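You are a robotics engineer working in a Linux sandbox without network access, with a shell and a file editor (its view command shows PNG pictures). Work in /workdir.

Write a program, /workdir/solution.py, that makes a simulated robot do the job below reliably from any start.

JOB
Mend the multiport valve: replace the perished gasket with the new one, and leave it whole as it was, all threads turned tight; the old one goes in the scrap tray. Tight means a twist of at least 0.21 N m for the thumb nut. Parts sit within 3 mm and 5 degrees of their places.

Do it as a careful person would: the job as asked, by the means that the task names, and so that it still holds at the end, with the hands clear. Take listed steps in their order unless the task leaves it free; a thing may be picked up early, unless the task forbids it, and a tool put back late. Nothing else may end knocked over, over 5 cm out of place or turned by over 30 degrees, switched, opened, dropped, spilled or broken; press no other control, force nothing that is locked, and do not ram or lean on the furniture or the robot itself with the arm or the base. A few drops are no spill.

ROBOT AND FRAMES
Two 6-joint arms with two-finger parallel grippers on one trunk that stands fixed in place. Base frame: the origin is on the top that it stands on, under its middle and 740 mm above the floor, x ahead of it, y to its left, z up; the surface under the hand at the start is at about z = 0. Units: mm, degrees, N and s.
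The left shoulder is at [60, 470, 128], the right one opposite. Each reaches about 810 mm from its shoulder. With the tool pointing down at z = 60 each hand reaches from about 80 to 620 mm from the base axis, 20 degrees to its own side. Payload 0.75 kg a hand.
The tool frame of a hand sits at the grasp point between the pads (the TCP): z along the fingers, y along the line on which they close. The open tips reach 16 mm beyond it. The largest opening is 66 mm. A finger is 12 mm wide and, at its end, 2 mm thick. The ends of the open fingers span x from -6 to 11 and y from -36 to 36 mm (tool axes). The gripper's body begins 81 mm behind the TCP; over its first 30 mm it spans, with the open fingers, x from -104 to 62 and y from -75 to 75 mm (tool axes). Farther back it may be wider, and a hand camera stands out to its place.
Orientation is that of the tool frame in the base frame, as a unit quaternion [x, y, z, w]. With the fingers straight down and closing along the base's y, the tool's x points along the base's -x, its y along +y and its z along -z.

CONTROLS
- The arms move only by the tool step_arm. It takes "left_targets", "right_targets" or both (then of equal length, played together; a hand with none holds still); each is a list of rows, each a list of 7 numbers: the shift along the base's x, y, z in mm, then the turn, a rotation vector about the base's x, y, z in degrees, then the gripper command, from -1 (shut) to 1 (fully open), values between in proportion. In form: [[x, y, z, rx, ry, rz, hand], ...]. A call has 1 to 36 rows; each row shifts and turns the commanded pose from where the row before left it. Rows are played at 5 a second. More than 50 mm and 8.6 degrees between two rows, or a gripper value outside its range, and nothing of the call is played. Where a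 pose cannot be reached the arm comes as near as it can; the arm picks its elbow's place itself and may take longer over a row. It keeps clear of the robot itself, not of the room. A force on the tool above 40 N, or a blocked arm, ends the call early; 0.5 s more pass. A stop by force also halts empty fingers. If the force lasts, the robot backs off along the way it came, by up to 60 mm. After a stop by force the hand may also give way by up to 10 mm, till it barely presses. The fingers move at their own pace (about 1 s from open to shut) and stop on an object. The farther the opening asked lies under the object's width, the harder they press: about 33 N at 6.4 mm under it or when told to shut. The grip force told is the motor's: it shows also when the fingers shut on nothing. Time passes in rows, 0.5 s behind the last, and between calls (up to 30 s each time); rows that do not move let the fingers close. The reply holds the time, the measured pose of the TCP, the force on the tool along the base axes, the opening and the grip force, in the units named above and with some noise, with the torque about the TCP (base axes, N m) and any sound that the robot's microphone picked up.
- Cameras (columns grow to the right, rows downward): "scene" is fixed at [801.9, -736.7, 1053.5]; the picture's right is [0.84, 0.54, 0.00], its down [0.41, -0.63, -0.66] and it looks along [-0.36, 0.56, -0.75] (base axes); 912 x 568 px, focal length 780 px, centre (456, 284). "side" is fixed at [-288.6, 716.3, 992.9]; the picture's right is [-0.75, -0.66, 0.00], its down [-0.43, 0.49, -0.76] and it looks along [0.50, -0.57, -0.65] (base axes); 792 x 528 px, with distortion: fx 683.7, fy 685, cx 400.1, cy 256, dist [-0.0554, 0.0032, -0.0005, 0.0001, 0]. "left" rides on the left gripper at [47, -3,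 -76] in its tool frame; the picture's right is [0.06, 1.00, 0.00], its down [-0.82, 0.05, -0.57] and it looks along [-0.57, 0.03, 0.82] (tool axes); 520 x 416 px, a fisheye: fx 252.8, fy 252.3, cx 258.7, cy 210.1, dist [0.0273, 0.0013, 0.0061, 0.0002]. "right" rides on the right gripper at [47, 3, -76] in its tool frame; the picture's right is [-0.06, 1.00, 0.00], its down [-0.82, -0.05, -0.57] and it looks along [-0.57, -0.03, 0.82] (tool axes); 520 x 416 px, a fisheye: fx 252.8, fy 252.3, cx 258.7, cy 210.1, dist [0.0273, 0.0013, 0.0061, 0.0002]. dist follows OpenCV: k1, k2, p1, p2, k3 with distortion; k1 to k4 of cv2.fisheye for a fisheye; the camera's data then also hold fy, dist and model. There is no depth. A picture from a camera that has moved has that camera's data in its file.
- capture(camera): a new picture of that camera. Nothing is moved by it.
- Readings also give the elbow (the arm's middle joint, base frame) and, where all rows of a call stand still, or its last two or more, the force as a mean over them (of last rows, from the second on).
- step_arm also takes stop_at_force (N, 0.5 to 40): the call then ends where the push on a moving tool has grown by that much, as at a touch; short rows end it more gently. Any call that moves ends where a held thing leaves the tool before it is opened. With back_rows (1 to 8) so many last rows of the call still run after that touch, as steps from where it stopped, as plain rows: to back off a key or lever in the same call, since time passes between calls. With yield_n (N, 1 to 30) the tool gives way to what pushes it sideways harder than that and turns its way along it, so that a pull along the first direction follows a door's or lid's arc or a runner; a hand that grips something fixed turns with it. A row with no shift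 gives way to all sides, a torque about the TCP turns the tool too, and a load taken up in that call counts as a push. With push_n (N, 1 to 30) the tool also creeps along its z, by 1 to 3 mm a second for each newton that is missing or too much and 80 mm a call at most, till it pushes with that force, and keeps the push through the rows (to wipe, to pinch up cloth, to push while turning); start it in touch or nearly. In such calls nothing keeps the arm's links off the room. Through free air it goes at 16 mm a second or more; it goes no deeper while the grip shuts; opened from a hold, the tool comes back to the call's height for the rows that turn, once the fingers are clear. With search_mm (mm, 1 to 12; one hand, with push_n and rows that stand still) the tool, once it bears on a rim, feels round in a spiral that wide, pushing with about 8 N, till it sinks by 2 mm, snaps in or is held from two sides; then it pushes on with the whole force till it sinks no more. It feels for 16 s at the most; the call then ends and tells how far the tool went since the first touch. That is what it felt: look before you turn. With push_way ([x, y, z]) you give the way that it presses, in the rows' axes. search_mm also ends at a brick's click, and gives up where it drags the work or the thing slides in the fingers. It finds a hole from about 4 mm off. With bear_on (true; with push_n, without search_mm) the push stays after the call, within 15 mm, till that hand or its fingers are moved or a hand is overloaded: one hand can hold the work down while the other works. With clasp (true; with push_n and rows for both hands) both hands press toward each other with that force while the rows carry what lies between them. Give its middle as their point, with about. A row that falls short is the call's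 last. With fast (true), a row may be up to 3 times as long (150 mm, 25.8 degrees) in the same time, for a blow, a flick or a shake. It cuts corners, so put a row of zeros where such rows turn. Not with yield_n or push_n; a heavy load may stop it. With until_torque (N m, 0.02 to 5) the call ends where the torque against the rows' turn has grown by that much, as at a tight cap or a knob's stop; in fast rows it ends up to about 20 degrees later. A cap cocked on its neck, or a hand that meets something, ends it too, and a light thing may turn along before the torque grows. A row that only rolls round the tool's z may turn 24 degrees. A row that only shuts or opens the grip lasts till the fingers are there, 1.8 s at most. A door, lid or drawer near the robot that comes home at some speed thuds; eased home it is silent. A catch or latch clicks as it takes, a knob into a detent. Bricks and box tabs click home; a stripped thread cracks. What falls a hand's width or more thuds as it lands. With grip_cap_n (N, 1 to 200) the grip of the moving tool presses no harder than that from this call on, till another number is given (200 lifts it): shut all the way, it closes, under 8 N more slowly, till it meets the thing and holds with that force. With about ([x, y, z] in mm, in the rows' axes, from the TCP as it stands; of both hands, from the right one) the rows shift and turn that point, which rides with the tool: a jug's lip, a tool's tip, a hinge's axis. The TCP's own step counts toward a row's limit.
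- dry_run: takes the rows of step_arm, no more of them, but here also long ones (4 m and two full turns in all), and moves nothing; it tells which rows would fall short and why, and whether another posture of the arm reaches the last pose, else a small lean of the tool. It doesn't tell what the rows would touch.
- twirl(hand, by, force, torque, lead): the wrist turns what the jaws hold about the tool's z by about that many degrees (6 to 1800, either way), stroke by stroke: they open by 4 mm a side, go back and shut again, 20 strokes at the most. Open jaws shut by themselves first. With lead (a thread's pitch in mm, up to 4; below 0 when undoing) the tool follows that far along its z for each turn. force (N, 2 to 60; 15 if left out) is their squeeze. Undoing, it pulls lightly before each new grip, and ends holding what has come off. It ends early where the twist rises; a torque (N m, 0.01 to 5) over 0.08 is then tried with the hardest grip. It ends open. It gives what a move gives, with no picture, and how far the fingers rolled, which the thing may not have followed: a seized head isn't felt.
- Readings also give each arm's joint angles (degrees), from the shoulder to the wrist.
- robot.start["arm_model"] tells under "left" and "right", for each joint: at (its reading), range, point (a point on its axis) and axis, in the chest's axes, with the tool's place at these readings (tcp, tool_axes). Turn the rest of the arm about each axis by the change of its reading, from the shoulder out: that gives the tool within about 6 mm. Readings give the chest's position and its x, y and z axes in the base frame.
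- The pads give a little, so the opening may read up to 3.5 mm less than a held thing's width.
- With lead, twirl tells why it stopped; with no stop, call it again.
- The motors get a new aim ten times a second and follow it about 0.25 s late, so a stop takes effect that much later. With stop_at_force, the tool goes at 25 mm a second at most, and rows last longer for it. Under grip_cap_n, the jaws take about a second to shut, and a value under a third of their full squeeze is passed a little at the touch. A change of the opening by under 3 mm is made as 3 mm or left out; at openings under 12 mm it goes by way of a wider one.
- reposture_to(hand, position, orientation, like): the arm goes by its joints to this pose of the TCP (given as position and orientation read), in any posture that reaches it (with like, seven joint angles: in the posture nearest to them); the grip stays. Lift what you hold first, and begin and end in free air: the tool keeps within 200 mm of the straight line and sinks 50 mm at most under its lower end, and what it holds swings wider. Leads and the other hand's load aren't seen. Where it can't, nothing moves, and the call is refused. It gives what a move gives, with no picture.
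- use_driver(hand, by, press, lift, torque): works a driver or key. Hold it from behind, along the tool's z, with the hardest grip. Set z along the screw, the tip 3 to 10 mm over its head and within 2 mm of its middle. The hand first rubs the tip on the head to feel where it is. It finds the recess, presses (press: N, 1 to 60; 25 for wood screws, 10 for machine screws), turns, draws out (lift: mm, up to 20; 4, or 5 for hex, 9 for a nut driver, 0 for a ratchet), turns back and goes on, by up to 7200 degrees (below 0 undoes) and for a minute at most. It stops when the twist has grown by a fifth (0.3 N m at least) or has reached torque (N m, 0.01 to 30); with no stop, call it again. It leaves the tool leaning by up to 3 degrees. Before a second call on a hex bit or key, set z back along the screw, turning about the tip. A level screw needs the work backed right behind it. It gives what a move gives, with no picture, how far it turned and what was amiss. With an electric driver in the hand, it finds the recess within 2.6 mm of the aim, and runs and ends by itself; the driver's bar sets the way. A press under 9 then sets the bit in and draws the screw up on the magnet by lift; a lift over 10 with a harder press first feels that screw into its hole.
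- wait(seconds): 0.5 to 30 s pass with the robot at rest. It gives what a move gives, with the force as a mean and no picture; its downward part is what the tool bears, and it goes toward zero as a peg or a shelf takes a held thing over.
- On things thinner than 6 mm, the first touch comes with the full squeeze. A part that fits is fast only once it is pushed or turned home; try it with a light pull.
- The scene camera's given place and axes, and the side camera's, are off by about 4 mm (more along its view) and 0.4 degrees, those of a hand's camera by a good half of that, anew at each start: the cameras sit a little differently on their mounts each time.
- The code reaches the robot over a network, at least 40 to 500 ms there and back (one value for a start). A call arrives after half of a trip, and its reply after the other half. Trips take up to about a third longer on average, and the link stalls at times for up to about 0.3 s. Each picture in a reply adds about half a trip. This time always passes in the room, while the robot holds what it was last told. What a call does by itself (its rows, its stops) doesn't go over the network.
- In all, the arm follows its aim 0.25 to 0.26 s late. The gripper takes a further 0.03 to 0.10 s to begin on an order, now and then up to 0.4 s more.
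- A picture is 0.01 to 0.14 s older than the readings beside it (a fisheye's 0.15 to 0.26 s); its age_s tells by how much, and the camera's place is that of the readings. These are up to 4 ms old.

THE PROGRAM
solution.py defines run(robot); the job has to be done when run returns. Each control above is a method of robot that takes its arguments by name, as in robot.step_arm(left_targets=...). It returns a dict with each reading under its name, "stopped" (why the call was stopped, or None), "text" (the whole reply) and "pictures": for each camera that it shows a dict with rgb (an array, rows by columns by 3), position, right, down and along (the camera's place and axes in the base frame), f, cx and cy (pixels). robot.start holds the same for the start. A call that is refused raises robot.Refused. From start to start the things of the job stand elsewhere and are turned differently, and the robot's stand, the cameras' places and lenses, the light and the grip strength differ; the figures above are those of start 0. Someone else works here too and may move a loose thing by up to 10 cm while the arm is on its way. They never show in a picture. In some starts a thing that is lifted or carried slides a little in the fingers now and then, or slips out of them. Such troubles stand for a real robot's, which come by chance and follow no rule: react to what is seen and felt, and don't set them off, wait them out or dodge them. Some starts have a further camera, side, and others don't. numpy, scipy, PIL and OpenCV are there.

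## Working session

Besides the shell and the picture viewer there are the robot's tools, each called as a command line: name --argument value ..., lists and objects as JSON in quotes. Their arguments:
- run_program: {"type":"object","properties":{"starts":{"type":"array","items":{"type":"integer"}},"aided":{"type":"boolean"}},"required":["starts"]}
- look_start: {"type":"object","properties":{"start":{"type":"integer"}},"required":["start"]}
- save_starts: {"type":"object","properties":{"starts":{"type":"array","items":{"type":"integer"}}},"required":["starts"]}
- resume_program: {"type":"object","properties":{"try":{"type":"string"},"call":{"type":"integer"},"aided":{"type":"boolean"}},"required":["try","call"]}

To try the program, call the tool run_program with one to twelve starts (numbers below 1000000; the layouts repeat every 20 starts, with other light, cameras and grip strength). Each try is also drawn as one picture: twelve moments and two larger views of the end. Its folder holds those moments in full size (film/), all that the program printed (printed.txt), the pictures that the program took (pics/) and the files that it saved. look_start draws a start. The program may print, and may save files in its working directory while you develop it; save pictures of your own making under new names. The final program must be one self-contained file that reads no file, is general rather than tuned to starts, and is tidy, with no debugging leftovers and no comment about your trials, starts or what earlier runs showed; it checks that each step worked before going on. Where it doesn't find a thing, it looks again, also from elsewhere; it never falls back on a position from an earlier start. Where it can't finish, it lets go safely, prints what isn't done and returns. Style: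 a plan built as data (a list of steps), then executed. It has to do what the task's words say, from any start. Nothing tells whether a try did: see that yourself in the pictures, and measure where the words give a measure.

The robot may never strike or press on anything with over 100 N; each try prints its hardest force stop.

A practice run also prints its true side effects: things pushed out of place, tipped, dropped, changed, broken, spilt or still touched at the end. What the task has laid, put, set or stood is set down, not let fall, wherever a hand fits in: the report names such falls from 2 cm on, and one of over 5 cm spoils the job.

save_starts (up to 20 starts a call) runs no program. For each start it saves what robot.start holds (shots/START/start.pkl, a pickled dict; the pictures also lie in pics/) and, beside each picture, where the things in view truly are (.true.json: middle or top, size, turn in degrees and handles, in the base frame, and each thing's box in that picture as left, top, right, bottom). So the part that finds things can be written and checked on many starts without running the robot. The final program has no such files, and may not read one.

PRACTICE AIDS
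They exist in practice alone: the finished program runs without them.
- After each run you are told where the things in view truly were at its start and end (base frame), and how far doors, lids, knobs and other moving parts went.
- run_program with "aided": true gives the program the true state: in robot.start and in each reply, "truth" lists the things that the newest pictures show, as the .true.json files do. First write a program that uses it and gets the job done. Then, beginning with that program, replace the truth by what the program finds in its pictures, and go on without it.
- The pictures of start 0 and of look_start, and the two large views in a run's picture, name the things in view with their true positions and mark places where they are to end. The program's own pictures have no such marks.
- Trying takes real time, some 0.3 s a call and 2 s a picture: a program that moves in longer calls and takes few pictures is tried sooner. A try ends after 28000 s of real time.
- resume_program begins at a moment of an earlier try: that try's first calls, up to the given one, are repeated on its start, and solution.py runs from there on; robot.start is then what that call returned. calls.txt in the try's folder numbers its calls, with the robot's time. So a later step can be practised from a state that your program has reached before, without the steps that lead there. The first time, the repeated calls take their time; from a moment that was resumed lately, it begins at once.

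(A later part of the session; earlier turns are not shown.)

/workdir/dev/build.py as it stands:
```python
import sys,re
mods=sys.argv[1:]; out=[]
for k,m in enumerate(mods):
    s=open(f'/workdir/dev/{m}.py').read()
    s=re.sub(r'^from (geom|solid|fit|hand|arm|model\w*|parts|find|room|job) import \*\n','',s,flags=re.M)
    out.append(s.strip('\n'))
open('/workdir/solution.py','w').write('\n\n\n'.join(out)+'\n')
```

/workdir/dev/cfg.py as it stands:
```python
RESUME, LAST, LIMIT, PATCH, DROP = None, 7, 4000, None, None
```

View /workdir/pics/v.png

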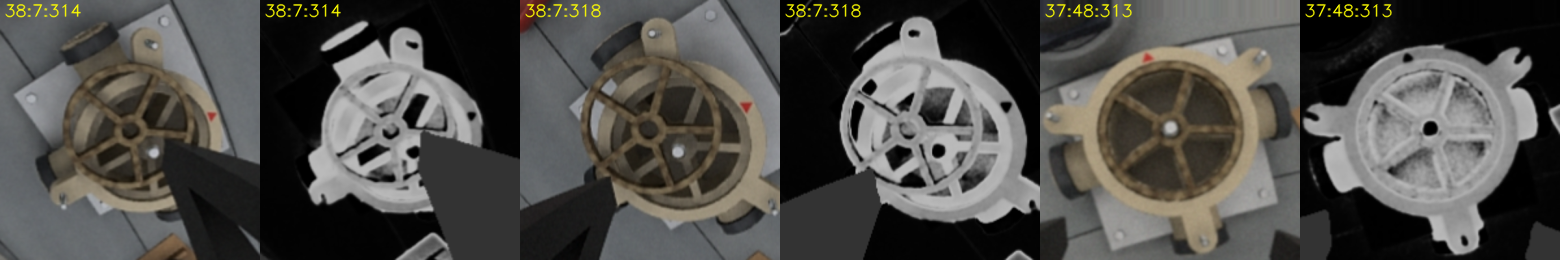

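```bash
cd /workdir; ls dev; wc -l dev/{geom,solid,fit,hand,parts,find,arm,room,job}.py; cat dev/final.sh; cat dev/mk.sh
```

```text
D1.pkl
D2.pkl
arm.py
arm_old.py
arm_v3.py
base0.py
build.py
calib.py
calls.py
cfg.py
data.py
devrun.py
draw.py
ed.py
final.sh
find.py
find_v5.py
fingerfit.pkl
fingers.pkl
fit.py
fit_old.py
fit_v3.py
geom.py
hand.py
hand_v1.py
harness.py
head.txt
job.py
job_v1.py
job_v2.py
job_v3.py
job_v4.py
job_v5.py
kin.pkl
lagan.py
lagan2.py
mk.sh
model0.py
model1.py
model2.py
mont.py
offl.py
ov.py
parts.py
parts_v5.py
room.py
room_v1.py
room_v2.py
room_v3.py
room_v5.py
sets.pkl
show.py
sim_look.py
solid.py
solid_v3.py
t1.py
t10.py
t11.py
t12.py
t13.py
t14.py
t15.py
t16.py
t17.py
t2.py
t20.py
t21.py
t22.py
t23.py
t24.py
t25.py
t26.py
t27.py
t28.py
t29.py
t3.py
t30.py
t31.py
t32.py
t33.py
t34.py
t35.py
t36.py
t37.py
t38.py
t39.py
t4.py
t40.py
t41.py
t42.py
t43.py
t44.py
t45.py
t46.py
t47.py
t48.py
t5.py
t6.py
t7.py
t8.py
t9.py
tr.py
x1.py
x10.py
x11.py
x12.py
x2.py
x3.py
x4.py
x5.py
x6.py
x7.py
x8.py
x9.py
xcommon.py
  132 dev/geom.py
  142 dev/solid.py
  138 dev/fit.py
   76 dev/hand.py
  118 dev/parts.py
  192 dev/find.py
  266 dev/arm.py
  211 dev/room.py
  658 dev/job.py
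 1933 total
#!/bin/bash
cd /workdir
python3 dev/build.py geom solid fit hand parts find arm room job
(cat dev/head.txt; grep -v '# DEV$' solution.py) > /tmp/sol.py && mv /tmp/sol.py solution.py
python3 -c "import solution" && wc solution.py
awk 'length>125' solution.py | wc -l
#!/bin/bash
# usage: mk.sh LAST [RUN STEP]
cd /workdir
R=None; [ -n "$2" ] && R="('$2', $3)"
echo "RESUME, LAST, LIMIT, PATCH, DROP = $R, $1, ${LIMIT:-4000}, ${PATCH:-None}, ${DROP:-None}" > dev/cfg.py
python3 dev/build.py geom solid fit hand parts find arm room job harness cfg devrun && python3 -c "import solution"
[ -n "$2" ] && python3 -c "import pickle; print('call', pickle.load(open('/workdir/runs/$2/state.pkl','rb'))[$3]['call'])"
true
```

```bash
cd /workdir; cat dev/find.py
```

```text
from parts import *


# ---------------------------------------------------------------- finding things by their colours

BENCH = np.array([[-40.0, 720.0], [-600.0, 600.0]])
TRIED = []  # DEV
RIVALS = ("table", "black", "blue", "red", "card")


def grid(bounds, cell, z=0.0):
    x, y = np.meshgrid(*(np.arange(lo, hi, cell) for lo, hi in bounds))
    return np.stack([x, y, np.full_like(x, z)], -1)


def likeness(view):
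    """For each pixel, how likely each paint is, once the table has been made grey."""
    if view.likeness is None:
        uv = view.project(grid(BENCH, 8.0).reshape(-1, 3))
        seen = view.colours(uv[view.shows(uv)])
        tones = tone(seen)
        grey = seen[(np.abs(tones[:, 1:]).max(1) < 0.3) & (tones[:, 0] > 4.3)]
        gain = COLOURS[0] / np.median(grey, 0) if len(grey) > 20 else 1.0
        tones = tone(cv2.GaussianBlur(view.rgb, (0, 0), 0.7) * gain).astype(np.float32)
        odds = {}
        for name, paint in zip(PAINTS, tone(COLOURS) * [1, 0.85, 0.85] - [0.04, 0, 0]):
            spread = np.r_[0.22, np.full(2, 0.04 + 0.28 * norm(paint[1:]))]
            odds[name] = np.exp(-0.5 * (((tones - paint) / spread).astype(np.float32) ** 2).sum(2))
        rivals = sum(odds[name] for name in RIVALS) + 0.01
        view.likeness = {name: odd / (rivals + odd * (name not in RIVALS)) for name, odd in odds.items()}
    return view.likeness


def plan_view(view, image, points, unseen):
    """What a picture-sized map holds at a grid of points."""
    local = apply(inv(view.T), points.reshape(-1, 3))
    uv = view.pixels(local).reshape(*points.shape[:2], 2)
    ahead = local[:, 2].reshape(points.shape[:2]) > 5
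    return np.where(view.shows(uv) & ahead, view.colours(uv, image), unseen).astype(np.float32)


def stencils(solids, paints):
    """A model from above: the size of a cell, and for each telling paint and level a stencil that sums to zero."""
    eye = np.array([0, 0, 2e4])
    corners = outline(solids, eye, 10.0)[0]
    radius, height = np.hypot(*corners[:, :2].T).max(), corners[:, 2].max()
    cell, margin = max(2.0, radius / 32), 6 + 0.1 * radius
    half = int((radius + margin) / cell + 1) * cell
    cells = grid([(-half, half + 1)] * 2, cell)
    rays = cells.reshape(-1, 3) - eye
    rays /= np.linalg.norm(rays, axis=1)[:, None]
    far, paint, _ = cast(solids, eye, rays)
    z, paint = (eye[2] + far * rays[:, 2]).reshape(cells.shape[:2]), paint.reshape(cells.shape[:2])
    level, found = np.round(z / max(10.0, height / 6)), []
    around = cv2.getStructuringElement(cv2.MORPH_ELLIPSE, (2 * int(margin / cell) + 1,) * 2)
    paints = [name for name in paints if (paint == PAINTS.index(name)).any()]
    for name in paints:
        mine = paint == PAINTS.index(name)
        parts = [mine & (level == k) for k in np.unique(level[mine])]
        parts = [part for part in parts if part.sum() > 0.1 * mine.sum()]
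        for part in parts:
            beside = (cv2.dilate(part.astype(np.uint8), around) > 0) & ~mine
            stencil = part / part.sum() - beside / max(beside.sum(), 1)
            share = part.sum() / sum(p.sum() for p in parts) / len(paints)
            found.append((name, z[part].mean(), (share * stencil).astype(np.float32)))
    return cell, found


def candidates(view, solids, paints, turns, bounds, count=3):
    """The upright poses, best first, at which a model's colours show in a view, with their scores."""
    cell, parts = stencils(solids, paints)
    size = len(parts[0][2])
    bounds = np.array(bounds) + np.array([-0.5, 0.5]) * size * cell
    maps = [plan_view(view, likeness(view)[name], grid(bounds, cell, z), 0.2) for name, z, _ in parts]
    best, yaws = np.zeros_like(maps[0]), np.zeros_like(maps[0])
    for yaw in turns:
        M = cv2.getRotationMatrix2D(((size - 1) / 2,) * 2, -yaw, 1.0)
        score = sum(cv2.filter2D(image, -1, cv2.warpAffine(stencil, M, (size, size)))
                    for image, (_, _, stencil) in zip(maps, parts))
        yaws[score > best] = yaw
        best = np.maximum(best, score)
    rim, found = size // 2, []
    best[:rim], best[-rim:], best[:, :rim], best[:, -rim:] = 0, 0, 0, 0
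    for _ in range(count):
        _, score, _, (i, j) = cv2.minMaxLoc(best)
        found.append((flat(*(bounds[:, 0] + [i * cell, j * cell]), 0, yaws[j, i]), score))
        cv2.circle(best, (i, j), size // 4, 0, -1)
    return found


def guesses(view, kind, bounds, level=0.0, count=3):
    """The poses, with their scores, at which a thing of this kind may lie on a level."""
    found = []
    for rest in kind.rests:
        period = kind.period if abs(rest[2, 2]) > 0.999 else 360
        solids = placed(kind.sketch or kind.solids, raised(rest, level))
        found += [(T @ raised(rest, level), score)
                  for T, score in candidates(view, solids, kind.paints, np.arange(0, period or 1, 9.0), bounds, count)]
    return [guess for guess in found if guess[1] > 0.08]


@cache
def marks(kind):
    """Points on a thing that should show a paint, and points beside them that should not, with their weights."""
    cell, parts = stencils(kind.sketch or kind.solids, kind.paints)
    found = []
    for name, z, stencil in parts:
        half = len(stencil) // 2 * cell
        points = grid([(-half, half + 1)] * 2, cell, z)
        for side in (stencil > 0, stencil < 0):
            chosen = np.random.default_rng(0).permutation(points[side])[:60]
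            found += [(name, chosen, stencil[side].sum())] if len(chosen) else []
    return found


def painted(view, kind, places, turns):
    """How well a thing's colours show at each of many places and rotation matrices."""
    return sum(weight * plan_view(view, likeness(view)[name], points @ turns.transpose(0, 2, 1) + places[:, None], 0.2).mean(1)
               for name, points, weight in marks(kind))


def tilted(view, kind, T, count=4000):
    """The poses near a guess, tilted and raised as on something else, at which a thing's colours show best."""
    random, middle = np.random.default_rng(0), kind.middle(T)[:3, 3]
    ray = view.T[:3, 3] - apply(T, middle)
    places = apply(T, middle) + random.uniform(0, 40, (count, 1)) * ray / ray[2]
    turns = Rotation.from_euler("z", random.uniform(0, 360, (count, 1)))
    for spread in (1.0, 0.45, 0.3, 0.2, 0.12, 0.08):
        places = places + random.normal(0, 10 * spread, (count, 3))
        turns = Rotation.from_rotvec(random.normal(0, 20 * spread, (count, 3)), degrees=True) * turns
        scores = painted(view, kind, places - turns.apply(middle), turns.as_matrix())
        best = np.repeat(scores.argsort()[::-1][:count // 25], 25)
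        places, turns, scores = places[best], turns[best], scores[best]
    found = []
    for place, R, score in zip(places[::25], turns.as_matrix()[::25], scores[::25]):
        T = pose(place - R @ middle, R)
        if all(norm(twist(inv(T) @ other)) > 14 for other, _ in found):
            found.append((T, score))
    return found[:4]


def find(view, kind, guessed, others=(), least=0.5):
    """Of the guesses, the thing whose edges a view shows best, with at least this share of them; or None."""
    found = []
    for T, score in (guess for guess in guessed if guess[1] > 0.17):
        height = apply(T, kind.shell)[:, 2].min()
        if not kind.rests_at(T):
            doubt = [7, 7, 12, 10, 10, 8]
        else:
            doubt = [7, 7, 2, 1, 1, 6] if height < 20 else [7, 7, 5, 5, 5, 6]
        thing = Thing(kind.solids, T, doubt, pivot=kind.middle(T))
        packing = [Thing(kind.packing, flat(*T[:2, 3]), None, False)] if kind.packing and 6 < height < 20 else []
        fit(view, [thing, *others, *packing], None, (10, 6, 4, 2.5, 2))
        thing.score = score  # DEV
        TRIED.append(thing)  # DEV
        enough = max(20, 0.4 * kind.size * view.focal[0] / norm(T[:3, 3] - view.T[:3, 3]))
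        if thing.seen >= enough and thing.support > least:
            found.append((thing.support + 0.5 * score + 0.1 * kind.rests_at(T), thing))
    return max(found, key=lambda pair: pair[0])[1] if found else None


class Floor:
    """Which parts of the table the pictures have shown bare, and which like paper."""
    CELL = 5.0
    BOUNDS = np.array([[-100.0, 900.0], [-700.0, 700.0]])

    def __init__(self):
        self.points = grid(self.BOUNDS, self.CELL)
        self.bare, self.paper = np.zeros((2, *self.points.shape[:2]), np.float32)

    def add(self, view):
        maps = likeness(view)
        self.bare = np.maximum(self.bare, plan_view(view, maps["table"] * (1 - maps["paper"]), self.points, 0))
        self.paper = np.maximum(self.paper, plan_view(view, maps["paper"], self.points, 0))

    def at(self, image, points):
        i, j = np.round((points[..., :2] - self.BOUNDS[:, 0]) / self.CELL).astype(int).T
        return image[np.clip(j, 0, image.shape[0] - 1), np.clip(i, 0, image.shape[1] - 1)].T

    def leaflet(self):
        """Where a sheet of the leaflet's width stands facing the robot, with bare table before and beside it."""
        image = cv2.GaussianBlur(self.paper * (1 - self.bare) - self.bare, (0, 0), 1.0)
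        front, side = np.linspace(-195, 195, 14), np.linspace(-85, -35, 4)
        rims = [np.array([(-96 + d, y, 0) for y in front] + [(x, s * (210 - d), 0) for x in side for s in (1, -1)])
                for d in (10, -14)]
        places, best = grid([(250, 760), (-300, 300)], self.CELL).reshape(-1, 1, 3), (0.0, None)
        for yaw in np.arange(-45, 46, 3.0):
            inner, outer = (self.at(image, places + rim @ turn("z", yaw).T).mean(1) for rim in rims)
            k = (inner - outer).argmax()
            best = max(best, (inner[k] - outer[k], flat(*places[k, 0], yaw)), key=lambda pair: pair[0])
        self.score = best[0]  # DEV
        return best[1] if best[0] > 0.45 else None
```

```bash
cd /workdir; cat dev/job.py | sed -n 1,340p
```

```text
from room import *


# ---------------------------------------------------------------- looking

DOUBTS = {"seated": (0.8, 0.8, 0.4, 0.3, 0.3, 1.5), "loose": (4, 4, 1.5, 0.7, 0.7, 4),
          "astray": (4, 4, 4, 4, 4, 4), "held": (2.5, 0.4, 2.5, 0.2, 4, 2)}
OUTLOOKS = [(170, 240), (380, 240), (330, 450)]  # places on each arm's side from which the bench is seen


def convincing(thing, expected):
    """Whether a fit is to be believed: the farther it is from the expected pose, the more edges have to bear it out."""
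    return thing.seen > 15 and thing.support > 0.37 + 0.03 * min(norm(twist(inv(expected) @ thing.T)), 6)


class Scout:
    """Moves the hands about and keeps the room's record true to what their cameras show."""

    def __init__(self, robot):
        self.robot, self.view, self.arms = robot, None, [Arm(robot, side) for side in ("left", "right")]
        self.room, self.busy = Room(self.arms), None
        self.parts, self.body = self.room.parts, self.room.parts["body"]

    def travel(self, arm, q):
        """Take an arm to these joint angles, once the other is out of its way."""
        if self.busy not in (None, arm):
            self.retire(self.busy)
        self.busy = arm
        arm.follow(self.room.route(arm, q), rest=2)

    def retire(self, arm):
        self.travel(arm, arm.solve(pose((290, 490 * arm.outward, 260)) @ DOWN))
        self.busy = None

    def visit(self, arm, point, away, roll=0.0):
        """Point the hand at a place from that far away, if it can be done."""
        q = self.room.vantage(arm, point, away, roll)
        if q is not None:
            arm.opening = 0.0 if arm.load else OPEN
            self.travel(arm, q)
        return q is not None

    def known(self):
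        """The parts whose looks and places are known."""
        return [part for part in self.parts.values() if part.state != "lost" and part.name != "leaflet"]

    def model(self, arm, part, T, times=1):
        """A part at a pose, ready to be fitted with so many times the doubt that its state leaves."""
        doubt = None if part.state == "fixed" else times * np.array(DOUBTS[part.state])
        return Thing(part.kind.solids, T, doubt, pivot=inv(T) @ arm.T @ arm.pads if part is arm.load else part.kind.middle(T))

    def refit(self, arm, part, things):
        """Seek farther for a part that fits badly; for a load, through every way in which it may have swung."""
        others = [Thing(other.solids, other.T, None, False) for other in things.values() if other is not things[part]]
        swings = range(-140, 141, 20) if part is arm.load and things[part].support < 0.55 else ()
        tries = [self.model(arm, part, T, 3) for T in [arm.T @ arm.swung(angle) for angle in swings] or [part.T]]
        for thing in tries:
            fit(self.view, [thing, *others], None, (30, 22, 16, 10, 6, 4, 2.5, 2))
        say("wide", part.name, things[part].support, *(f"{t.seen}/{t.support:.2f}" for t in tries))  # DEV
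        best = max(tries + [things[part]], key=lambda thing: thing.seen * thing.support ** 2)
        return best if best.support > things[part].support + 0.2 else things[part]

    def look(self, arm, target=None, rough=False):
        """Fit what is near the hand to a new picture, and give the parts that are where they were thought to be.

        The valve's body corrects the arm's readings; the poses of the target and of the load are renewed.
        """
        view = self.view = arm.view()
        if arm.load:
            arm.load.T = arm.T @ arm.hold
        note_view(self, arm)  # DEV
        things = {part: self.model(arm, part, part.T) for part in self.known() if norm((part.T - view.T)[:2, 3]) < 330}
        if not any(thing.edges for thing in things.values()):
            return set()
        doubt, reaches = [2, 2, 2, 0.7, 0.7, 0.7], (10, 6, 4, 2.5, 2)
        if rough:
            bounds = self.body.T[:2, 3:] + [-70, 70]
            shown = candidates(view, VALVE.solids, VALVE.paints, [yaw_of(self.body.T)], bounds, 1)[0][0]
            view.T = self.body.T @ inv(shown) @ view.T
            doubt, reaches = [12, 12, 8, 4, 4, 4], (16, 12, 8, 5, 3, 2)
        fit(view, list(things.values()), doubt, reaches, inv(arm.mount))
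        for part in things.keys() & {target, arm.load}:
            if things[part].support < 0.7:
                things[part] = self.refit(arm, part, things)
        seen = {part for part, thing in things.items() if convincing(thing, part.T)}
        before = arm.T  # DEV
        if self.body in seen and things[self.body].seen > 60:
            arm.learn(view.T @ inv(arm.mount), view.covariance)
        shift = arm.T @ arm.mount @ inv(view.T)
        note_look(self, arm, things, shift, before, target)  # DEV
        view.T = arm.T @ arm.mount
        for part in seen & {target, arm.load}:
            part.T = shift @ things[part].T
        if arm.load in seen:
            arm.hold = inv(arm.T) @ arm.load.T
        for part in things.keys() - {target}:
            if part.state == "loose" and things[part].due > 30 and things[part].support < 0.2:
                say("gone?", part.name, things[part].due, things[part].support)  # DEV
                self.spot(part, self.suspect(part, part.T[:3, 3]), 0.65)
        return seen

    def seat_of(self, part):
        return self.body.T @ SEATS[part.name]

    def misfit(self, part, seat):
        """How far a part is from its seat: sideways, upward, tilted and turned."""
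        d = inv(seat) @ part.T
        return norm(d[:2, 3]), d[2, 3], tilt_of(d), wrap(yaw_of(d), part.kind.period) if part.kind.period else 0.0

    def suspect(self, part, aim):
        """The poses, with their scores, at which the last picture suggests a lost part round a place."""
        view, kind = self.view, part.kind
        for other in self.room.standing(part):
            if other.kind is kind or other.name == "leaflet":
                view.hide(apply(other.T, other.kind.shell))
        guessed = [guess for level in ((0, 12) if kind.packing else (0,))
                   for guess in guesses(view, kind, aim[:2, None] + [-170, 170], level)]
        seated = []
        if part.name in SEATS and norm(part.T[:2, 3] - self.body.T[:2, 3]) < 200:
            seat = raised(self.seat_of(part), min(part.turns, THREAD))
            seated = [(seat, 0.3), (pose(seat[:3, 3], part.T[:3, :3]), 0.3)]
            for level in (seat[2, 3] + 12, 107 if self.parts["cover"].state == "seated" else 80):
                guessed += guesses(view, kind, self.body.T[:2, 3:] + [-90, 90], level, 2)
        if kind.grips and len(kind.rests) == 1:
            guessed += [guess for T, _ in sorted(guessed, key=lambda guess: -guess[1])[:3] for guess in tilted(view, kind, T)]
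        return guessed + seated

    def spot(self, part, guessed, least=0.5):
        """Take the best of the guesses for a lost part's pose, if the last picture bears it out."""
        others = [Thing(other.kind.solids, other.T, None, False) for other in self.known() if other is not part]
        thing = find(self.view, part.kind, guessed, others, least)
        note_spot(self, part, thing)  # DEV
        if thing is None:
            return False
        part.T, part.state, shell = thing.T, "astray", apply(thing.T, part.kind.shell)
        if shell[:, 2].min() < 15:
            sunk = [z - 100 * self.room.space(shell + [0, 0, z], part, 0.0).mean() for z in range(8)]
            part.T = raised(part.T, np.argmin(sunk))
            part.state = "loose" if part.kind.rests_at(part.T) else "astray"
        if part.name in NUTS:
            aside, up, tilt, _ = self.misfit(part, self.seat_of(part))
            if aside < 3 and abs(up) < THREAD + 3 and tilt < 6:
                part.state, part.turns = "seated", up
        if part.kind.packing and part.state == "loose" and 6 < part.T[2, 3]:
            self.parts["card"].T, self.parts["card"].state = flat(*part.T[:2, 3]), "fixed"
        return True

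    def locate(self, part):
        """Look for a lost part round where it was last, then all over the bench.

        Where its colours show but its edges leave a doubt, the hand looks squarely at that place, from two sides.
        """
        last, tried = part.T[:3, 3] * [1, 1, 0], []
        aims = [last] + [last + polar(110, angle) for angle in (45, 135, 225, 315)]
        aims += [np.array([x, side * y, 0.0]) for side in (1, -1) for x, y in OUTLOOKS]
        for aim in aims:
            for roll, least in ((0, 0.7), (80, 0.6), (-80, 0.5)):
                arms = [arm for arm in self.arms if arm.load] or sorted(self.arms, key=lambda a: norm(aim - a.shoulder))
                arm = next((arm for arm in arms if self.visit(arm, aim, 240 - 0.4 * aim[2], roll)), None)
                if arm is None:
                    break
                self.look(arm)
                guessed = self.suspect(part, aim)
                if self.spot(part, guessed, least):
                    return
                hints = [apply(T @ part.kind.middle(T), [0, 0, 0]) for T, score in sorted(guessed, key=lambda g: -g[1]) if score > 0.2]
                aim = next((hint for hint in hints if all(norm((hint - old)[:2]) > 50 for old in tried)), None)
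                if aim is None:
                    break
            else:
                tried.append(aim)
        raise Trouble(f"the {part.name} is not to be found")

    def find_valve(self):
        def views():
            for camera in ("scene", "side"):
                if camera in self.robot.start["pictures"]:
                    yield View(self.robot.capture(camera=camera)["pictures"][camera])
            for arm in self.arms:
                if self.visit(arm, (220, 40 * arm.outward, 0), 330):
                    yield arm.view()

        for view in views():
            valve = find(view, VALVE, guesses(view, VALVE, BENCH))
            if valve:
                self.body.T, self.body.state = flat(*valve.T[:2, 3], 0, yaw_of(valve.T)), "fixed"
                for name in SEATS.keys() - {"new gasket"}:
                    self.parts[name].T, self.parts[name].state = self.body.T @ SEATS[name], "seated"
                return
        raise Trouble("the valve is not to be found")

    def find_camera(self, arm):
        """Learn how a camera sits on its hand, from pictures of the fingers before several backgrounds."""
        shots = [(View(self.robot.start["pictures"][arm.side]), OPEN)]
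        for roll in (70, -70, 140, 0):
            shots.append((arm.view(), arm.gap))
            arm.mount, share = fit_mount(shots, mount_of(arm.side))
            say("mount", twist(inv(mount_of(arm.side)) @ arm.mount), share)  # DEV
            if share > 0.7:
                return
            self.visit(arm, (290, 400 * arm.outward, 0), 260, roll)
        raise Trouble(f"the {arm.side} camera does not show its fingers")

    def calibrate(self, arm):
        """Learn the error of an arm's readings from three views of the valve."""
        count = 0
        for away, roll in ((130, 0), (90, 80), (60, -80), (110, 130), (80, -130), (160, 40)):
            if count < 3 and self.visit(arm, raised(self.body.T, 148)[:3, 3], away, roll):
                count += self.body in self.look(arm, rough=not count)
        if count < 3:
            raise Trouble(f"the {arm.side} camera does not show the valve")

    def recentre(self, arm):
        """Put down to the first sight of the valve what an arm has taken for the shift of its stand."""
        for part in self.room.standing(self.parts["robot"]):
            part.T = flat(*-arm.error[6:8]) @ part.T
        arm.error[6:8] = 0

    def survey(self):
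        """Find the valve, tune both arms on it, and map the rest of the bench."""
        for arm in self.arms:
            self.busy = None
            self.retire(arm)
            self.find_camera(arm)
        self.find_valve()
        for arm in self.arms:
            self.calibrate(arm)
            if arm is self.arms[0]:
                self.recentre(arm)
            for x, y in OUTLOOKS:
                aim = np.array([x, y * arm.outward, 0.0])
                if self.visit(arm, aim, 300):
                    self.look(arm)
                    self.room.floor.add(self.view)
                    for name in ("new gasket", "tray"):
                        if self.parts[name].state == "lost":
                            self.spot(self.parts[name], self.suspect(self.parts[name], aim), 0.6)
        leaflet = self.room.floor.leaflet()
        if leaflet is not None:
            self.parts["leaflet"].T, self.parts["leaflet"].state = leaflet, "fixed"
        for name in ("new gasket", "tray"):
            if self.parts[name].state == "lost":
                self.locate(self.parts[name])


# ---------------------------------------------------------------- handling

TIGHT = 0.38  # N m at the wrist, which leaves well over the twist asked for once its friction is taken off
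FIRM = 0.31   # N m that will do if the pads slip before that
SWUNG = 14.0  # degrees by which a load may swing in the fingers before it is put down and taken anew


class Spanner:
    """A hand round a thumb nut. It keeps count of how many turns the nut is from tight."""

    def __init__(self, arm, nut, seat, grasp, yaw):
        self.arm, self.nut, self.seat, self.grasp, self.yaw = arm, nut, seat, grasp, yaw

    def pose(self, yaw, turns):
        return self.seat @ flat(0, 0, np.clip(turns, 0, THREAD), yaw) @ self.grasp

    def swing(self, to, opening, **options):
        """Go round the nut to a yaw; with shut fingers the nut turns too."""
        arm, nut, shut, start = self.arm, self.nut, not opening, self.yaw
        yaws = np.linspace(start, to, int(abs(to - start) / 8) + 2)[1:]
        if shut and arm.opening:
            arm.settle(self.pose(start, nut.turns), 2.0, 3.0)
        arm.opening = opening
        stopped = arm.follow(arm.trace([self.pose(yaw, nut.turns + shut * (yaw - start) / 360) for yaw in yaws]),
                             touching=shut, **options)
        middle = (start + to) / 2
        self.yaw = middle + wrap(yaw_of(inv(self.seat) @ arm.T @ inv(self.grasp)) - middle)
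        nut.turns += shut * (self.yaw - start) / 360
        note_swing(self, shut, stopped)  # DEV
        if shut and abs(arm.gap - nut.kind.width) > 4:
            raise Trouble(f"the fingers have lost {nut.name}")
        return stopped


class Mechanic(Scout):
    """The steps of the job. Each starts from the room as it is, so it can be tried again."""

    def approach(self, part, ways):
        """Bring an open hand over a part, and see that the part is still there.

        The grasp is to serve for the first of the ways that can be gone; each gives an arm's goals for the part.
        """
        for _ in range(5):
            if part.state == "lost":
                self.locate(part)
            choice = next(filter(None, (self.room.choose(part, goals) for goals in ways)), None)
            if choice is None:
                raise Trouble(f"no grasp takes the {part.name} to its place")
            arm, grasp, q = choice
            arm.opening, was = part.kind.opening, part.T
            self.travel(arm, q)
            if part not in self.look(arm, part):
                part.state = "lost"
            elif norm(twist(inv(was) @ part.T)) < 10:
                return arm, grasp
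        raise Trouble(f"the {part.name} does not stay in sight")

    def take(self, arm, part, grasp):
        """Go down to a part and shut the fingers on it."""
        arm.move(raised(part.T @ grasp, 2), rest=1)
        arm.settle(part.T @ grasp, 0.9, 1.3)
        arm.relax()
        arm.grip(0.0)
        note_arm(self, arm, "took", part)  # DEV
        if not 0.8 * part.kind.width - 1 < arm.gap < 1.05 * part.kind.width + 1.3:
            raise Trouble(f"the fingers missed the {part.name}")
        squared = twist(inv(arm.T) @ part.T @ grasp) * [1, 0, 1, 0, 1, 1]
        arm.load, arm.grasp, arm.hold, part.state = part, grasp, nudge(squared) @ inv(grasp), "held"

    def pick(self, part, ways):
        """Take a part and lift it."""
        arm, grasp = self.approach(part, ways)
        state = part.state
        self.take(arm, part, grasp)
        if not arm.pull(45):
            self.release(arm, state)
            if part.name in NUTS:
                part.state, part.turns = "seated", THREAD - 0.8
            raise Trouble(f"the {part.name} does not come away")
        arm.move(raised(part.T @ grasp, part.kind.lift), 5.0)
        if part.kind.hang:
            arm.rise(part.kind.hang)
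        self.check_load(arm)

    def check_load(self, arm, in_the_open=True):
        """See how the load lies in the fingers now. Close to its seat it may be hard to see."""
        part = arm.load
        if arm.gap < 0.5 * part.kind.width:
            raise Trouble(f"the {part.name} has slipped out")
        if part not in self.look(arm) and in_the_open:
            raise Trouble(f"the {part.name} is not seen in the fingers")
        if part.kind.hang and abs(arm.swing) > SWUNG:
            raise Trouble(f"the {part.name} has swung in the fingers")

    def carry(self, part, goals):
```

```bash
cd /workdir; cat dev/job.py | sed -n 341,660p
```

```text
        """Bring a part over one of its goals; where no grasp serves for that, by way of the table."""
        relays = [partial(self.room.spots, part, rest) for rest in part.kind.stages or part.kind.rests]
        ways = [lambda arm: goals(arm) if tilt_of(part.T) < 60 else [], *relays]
        for _ in range(6):
            if part.state != "held":
                self.pick(part, ways)
            arm = self.busy
            options = ((way, self.room.deliver(arm, part, inv(arm.hold), way(arm), 0.3)) for way in ways)
            way, found = next((option for option in options if option[1]), (None, None))
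            if found is None:
                break
            self.travel(arm, arm.lifted(found[1], part.kind.hang))
            self.check_load(arm)
            if way not in relays:
                return arm, found[0]
            self.set_down(arm, found[0])
        raise Trouble(f"the {part.name} cannot be taken to its place")

    def height(self, arm, goal):
        return (arm.T @ arm.hold)[2, 3] - goal[2, 3]

    def sink(self, arm, goal, start, end):
        """Lower the load between two heights over its goal, in short steps; tell whether it came to bear."""
        behind = 0.0
        for height in np.linspace(start, end, int(np.ceil((start - end) / 2.2)) + 1)[1:]:
            arm.move(raised(goal, height) @ inv(arm.hold), 2.3, 1, touching=True)
            note_sink(self, arm, goal, height)  # DEV
            before, behind = behind, self.height(arm, goal) - height
            if (behind > 3.2 and behind > before + 1.2 > 2.2) or (behind > 1 and arm.borne > 19):
                return True
        return False

    def release(self, arm, state="loose"):
        """Let go of the load, and see from above how it has come to lie."""
        part = arm.load
        arm.relax()
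        part.T, part.state, arm.load = arm.T @ arm.hold, state, None
        arm.grip(part.kind.opening)
        arm.move(raised(arm.T, 36), 6.0)
        if part not in self.look(arm, part):
            part.state = "lost"

    def set_down(self, arm, goal):
        part = arm.load
        arm.move(raised(goal, 5) @ inv(arm.hold), rest=1)
        if not self.sink(arm, goal, 5, -12) or self.height(arm, goal) > 5:
            raise Trouble(f"the {part.name} does not come to stand")
        self.release(arm)
        if part.state == "lost" or tilt_of(goal) > 15:
            part.state = "lost"
            self.locate(part)

    def lay(self, arm):
        """Put down a load that has swung in the fingers."""
        poses = self.room.draw(arm)
        self.travel(arm, arm.solve(raised(poses[0], 30)))
        arm.move(raised(poses[0], 16), 5.0, 1)
        self.sink(arm, poses[0] @ arm.hold, 16, -8)
        offsets = np.linspace(arm.T[2, 3] - poses[0][2, 3] - 1, 0, len(poses))
        arm.follow(arm.trace([raised(T, offset) for T, offset in zip(poses, offsets)]), touching=True)
        arm.hold = arm.swung(-arm.swing)
        self.release(arm)

    def let_go(self, arm):
        """Lower a load, however it lies in the fingers, till it bears on a free spot, and open them."""
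        if not any(self.visit(arm, group[0][:3, 3], 125) for group in self.room.spots(arm.load, UPRIGHT, arm)):
            raise Trouble(f"there is no place to lay the {arm.load.name} down")
        self.sink(arm, raised(arm.T @ arm.hold, -125), 125, 0)
        self.release(arm)

    def enter(self, arm, goal, mouth):
        """Line the load up over a height at which it enters something, and lower it in; if it bears, feel for the way."""
        for _ in range(4):
            if self.height(arm, goal) < mouth + 1:
                arm.move(raised(arm.T, mouth + 4 - self.height(arm, goal)), 3.0, 1)
            arm.move(raised(goal, mouth + 4) @ inv(arm.hold), 6.0)
            self.check_load(arm, False)
            arm.settle(raised(goal, mouth + 2.5) @ inv(arm.hold), 0.5, 1.3, arm.hold[:3, 3])
            self.sink(arm, goal, mouth + 2.5, mouth - 6)
            if self.height(arm, goal) > mouth - 2.5:
                arm.relax()
                arm.press(5, 3, search_mm=4)
            if self.height(arm, goal) < mouth - 2.5 and norm((arm.T @ arm.hold - goal)[:2, 3]) < 4:
                return
        raise Trouble(f"the {arm.load.name} does not go in")

    def reach_round(self, nut):
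        """Put an open hand round a nut. Gives its spanner, the ends of its strokes and the pose by which it came."""
        seat = self.seat_of(nut)
        sweep = self.room.sweep(nut, seat)
        if sweep is None:
            raise Trouble(f"{nut.name} cannot be turned")
        arm, grasp, (lo, hi) = sweep
        yaw = (lo + hi) / 2
        spanner = Spanner(arm, nut, seat, grasp, yaw)
        stroke = spanner.pose(yaw, nut.turns)
        for lean in sum(LEANS, ()):
            entry = stroke @ pose((0, 0, nut.kind.pad), turn("y", lean)) @ pose((0, 0, -nut.kind.pad))
            q = self.room.reach(arm, nut, entry)
            if q is not None:
                arm.opening = nut.kind.opening
                self.travel(arm, q)
                if nut not in self.look(arm, nut) or self.misfit(nut, seat)[0] > 4:
                    nut.state = "lost"
                    raise Trouble(f"{nut.name} is not on its stud")
                arm.move(entry, rest=1)
                if lean:
                    arm.move(stroke, rest=1)
                return spanner, lo, hi, inv(stroke) @ entry
        raise Trouble(f"the hand cannot get round {nut.name}")

    def leave(self, spanner, yaw, entry):
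        arm, nut = spanner.arm, spanner.nut
        arm.relax()
        spanner.swing(yaw, nut.kind.opening)
        nut.T = raised(spanner.seat, np.clip(nut.turns, 0, THREAD))
        entry = spanner.pose(yaw, nut.turns) @ entry
        arm.move(entry, rest=0)
        arm.move(raised(entry, 34), 6.0)

    # -- the steps

    def unscrew(self, name):
        """Undo a nut. The last strokes end with a pull, so that the fingers never open round a nut that is free."""
        nut = self.parts[name]
        if nut.state == "lost":
            self.locate(nut)
        if nut.state != "seated":
            return
        spanner, lo, hi, entry = self.reach_round(nut)
        arm = spanner.arm
        for _ in range(int(8 * 360 / (hi - lo)) + 2):
            spanner.swing(lo, nut.kind.opening)
            spanner.swing(min(hi, lo + max(90, 360 * (THREAD + 0.4 - nut.turns))), 0.0, grip_cap_n=200)
            if nut.turns > THREAD - 0.7 and arm.pull(16):
                arm.load, arm.grasp, arm.hold, nut.state = nut, spanner.grasp, inv(spanner.grasp), "held"
                arm.rise(nut.kind.lift)
                return self.check_load(arm)
        self.leave(spanner, (lo + hi) / 2, entry)
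        raise Trouble(f"{name} does not come off")

    def park(self, name):
        part = self.parts[name]
        if name in NUTS:
            self.unscrew(name)
        if part.state != "loose" or part.T[2, 3] > 10 or tilt_of(part.T) > 15:
            self.set_down(*self.carry(part, partial(self.room.spots, part, part.kind.rests[0])))

    def scrap(self, name):
        part, tray = self.parts[name], self.parts["tray"]

        def goals(_):
            return [[flat(*tray.T[:2, 3], 4, yaw) for yaw in range(0, 360, 15)]]

        for _ in range(3):
            if tray.state == "lost":
                self.locate(tray)
            arm, goal = self.carry(part, goals)
            if tray not in self.look(arm, tray):
                tray.state = "lost"
            elif norm(tray.T[:2, 3] - goal[:2, 3]) < 12:
                self.set_down(arm, pose((*tray.T[:2, 3], 4), goal[:3, :3]))
                if norm(part.T[:2, 3] - tray.T[:2, 3]) < 30:
                    return
        raise Trouble(f"the {name} is not in the tray")

    def fit_in(self, name):
        part = self.parts[name]
        part.turns = THREAD if name in NUTS else 0.0
        seat = raised(self.seat_of(part), part.turns)
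        if name == "lever":
            seat[:2, 3] = self.parts["rotor"].T[:2, 3]
        period = part.kind.period
        yaws = [period * round(yaw_of(inv(seat) @ part.T) / period)] if period else range(0, 360, 15)
        arm, goal = self.carry(part, lambda _: [[seat @ flat(0, 0, 0, yaw) for yaw in yaws]])
        for mouth in part.kind.mouths:
            self.enter(arm, goal, mouth)
        arm.heard = ""
        if self.height(arm, goal) > 4:
            arm.move(raised(goal, 3) @ inv(arm.hold), 3.0, 1, touching=True)
        self.sink(arm, goal, self.height(arm, goal), -5)
        for force in (14, 20, 28):
            if name == "lever" and "snap" not in arm.heard:
                arm.press(force, 14)
                note_sink(self, arm, goal, force)  # DEV
        snapped = "snap" in arm.heard
        self.check_load(arm, False)
        say("held misfit", name, *self.misfit(part, seat))  # DEV
        if not snapped and norm(self.misfit(part, seat)[:2]) > 4.5:
            raise Trouble(f"the {name} has not gone down into its place")
        self.release(arm)
        aside, up, tilt, yaw = self.misfit(part, seat)
        say("misfit", name, aside, up, tilt, yaw, snapped)  # DEV
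        sits = snapped and abs(up) < 5 if name == "lever" else abs(up) < 2.4 and tilt < 3 and abs(yaw) < 3.5
        if part.state == "lost" or aside > 2.4 or not sits:
            if name == "lever":
                self.park(name)
                self.align("rotor")
            raise Trouble(f"the {name} does not sit in its place")
        part.T, part.state = seat @ flat(0, 0, 0, yaw_of(inv(seat) @ part.T)), "seated"

    def screw(self, name):
        nut = self.parts[name]
        if nut.state == "lost":
            self.locate(nut)
        if nut.state != "seated":
            self.fit_in(name)
        spanner, lo, hi, entry = self.reach_round(nut)
        arm, tight, firm = spanner.arm, False, 0
        for _ in range(int(9 * 360 / (hi - lo)) + 4):
            spanner.swing(hi, nut.kind.opening)
            if spanner.swing(lo, 0.0, grip_cap_n=24, until_torque=0.2) or -arm.wrist_torque > 0.2:
                for _ in range(6):
                    if not tight and spanner.yaw > lo + 4:
                        spanner.swing(max(lo, spanner.yaw - 9), 0.0, grip_cap_n=200)
                        firm += -arm.wrist_torque > FIRM
                        tight = -arm.wrist_torque > TIGHT or firm > 4
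            if tight:
                break
        self.leave(spanner, (lo + hi) / 2, entry)
        nut.state = "loose"
        seen = nut in self.look(arm, nut)
        nut.state = "seated"
        up = self.misfit(nut, spanner.seat)[1]
        say("screwed", name, nut.turns, up, tight)  # DEV
        if not (tight and seen and up < 2):
            nut.turns = np.clip(up, 0.0, THREAD)
            if tight and seen:
                self.unscrew(name)
            raise Trouble(f"{name} is not tight")

    def align(self, name):
        """Turn the rotor or the lever in its seat till it points as it did."""
        part = self.parts[name]
        seat = self.seat_of(part)
        for _ in range(4):
            arm, grasp = self.approach(part, [lambda _: [[seat]]])
            yaw = self.misfit(part, seat)[3]
            say("yaw", name, yaw)  # DEV
            if abs(yaw) < 2:
                return
            self.take(arm, part, grasp)
            arm.move(part.T @ flat(0, 0, 0, -yaw) @ inv(arm.hold), 4.0, touching=True)
            self.release(arm, "seated")
        raise Trouble(f"the {name} does not point as it did")

    def clear_hands(self):
        if self.busy:
            self.retire(self.busy)

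    # -- troubles

    def recover(self):
        """After a trouble: note a load that is gone, free the fingers, back off, and put down a load that is awry."""
        arm = self.busy
        if arm is None:
            return
        arm.relax()
        if arm.load and arm.gap < 0.5 * arm.load.kind.width:
            arm.load.T, arm.load.state, arm.load = arm.T @ arm.hold, "lost", None
        if not arm.load:
            arm.grip(min(OPEN, max(arm.opening, arm.gap + 14 * (not arm.opening))))
        hang = arm.load.kind.hang if arm.load else 0.0
        if arm.T[2, 3] < 230:
            arm.rise(36 + hang)
        if arm.load and arm.load not in self.look(arm):
            self.let_go(arm)
        elif hang and abs(arm.swing) > SWUNG:
            self.lay(arm)

    def attempt(self, step, *names):
        """Try a step a few times; tell whether it was done."""
        for tries in range(5):
            try:
                if tries:
                    self.recover()
                step(self, *names)
                return True
            except (Trouble, self.robot.Refused) as trouble:
                print(f"{step.__name__} {' '.join(names)}: {trouble}")
        return False

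    def unload(self):
        if self.busy and self.busy.load:
            self.let_go(self.busy)

    def give_up(self):
        """Put down what is held and take the hands away."""
        for step in (Mechanic.recover, Mechanic.unload, Mechanic.clear_hands):
            self.attempt(step)


PLAN = [
    (Mechanic.survey,),
    (Mechanic.park, "lever"),
    *[(step, nut) for nut in NUTS for step in (Mechanic.unscrew, Mechanic.park)],
    (Mechanic.park, "cover"),
    (Mechanic.park, "rotor"),
    (Mechanic.scrap, "old gasket"),
    (Mechanic.fit_in, "new gasket"),
    (Mechanic.fit_in, "rotor"),
    (Mechanic.fit_in, "cover"),
    *[(step, nut) for nut in NUTS for step in (Mechanic.fit_in, Mechanic.screw)],
    (Mechanic.align, "rotor"),
    (Mechanic.fit_in, "lever"),
    (Mechanic.align, "lever"),
    (Mechanic.clear_hands,),
]


def run(robot):
    mechanic = Mechanic(robot)
    for done, step in enumerate(PLAN):
        if not mechanic.attempt(*step):
            mechanic.give_up()
            print("Not done:", "; ".join(" ".join([action.__name__, *names]) for action, *names in PLAN[done:]))
            return
    print("The valve is whole again, with the new gasket in it; the old one is in the tray.")
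```

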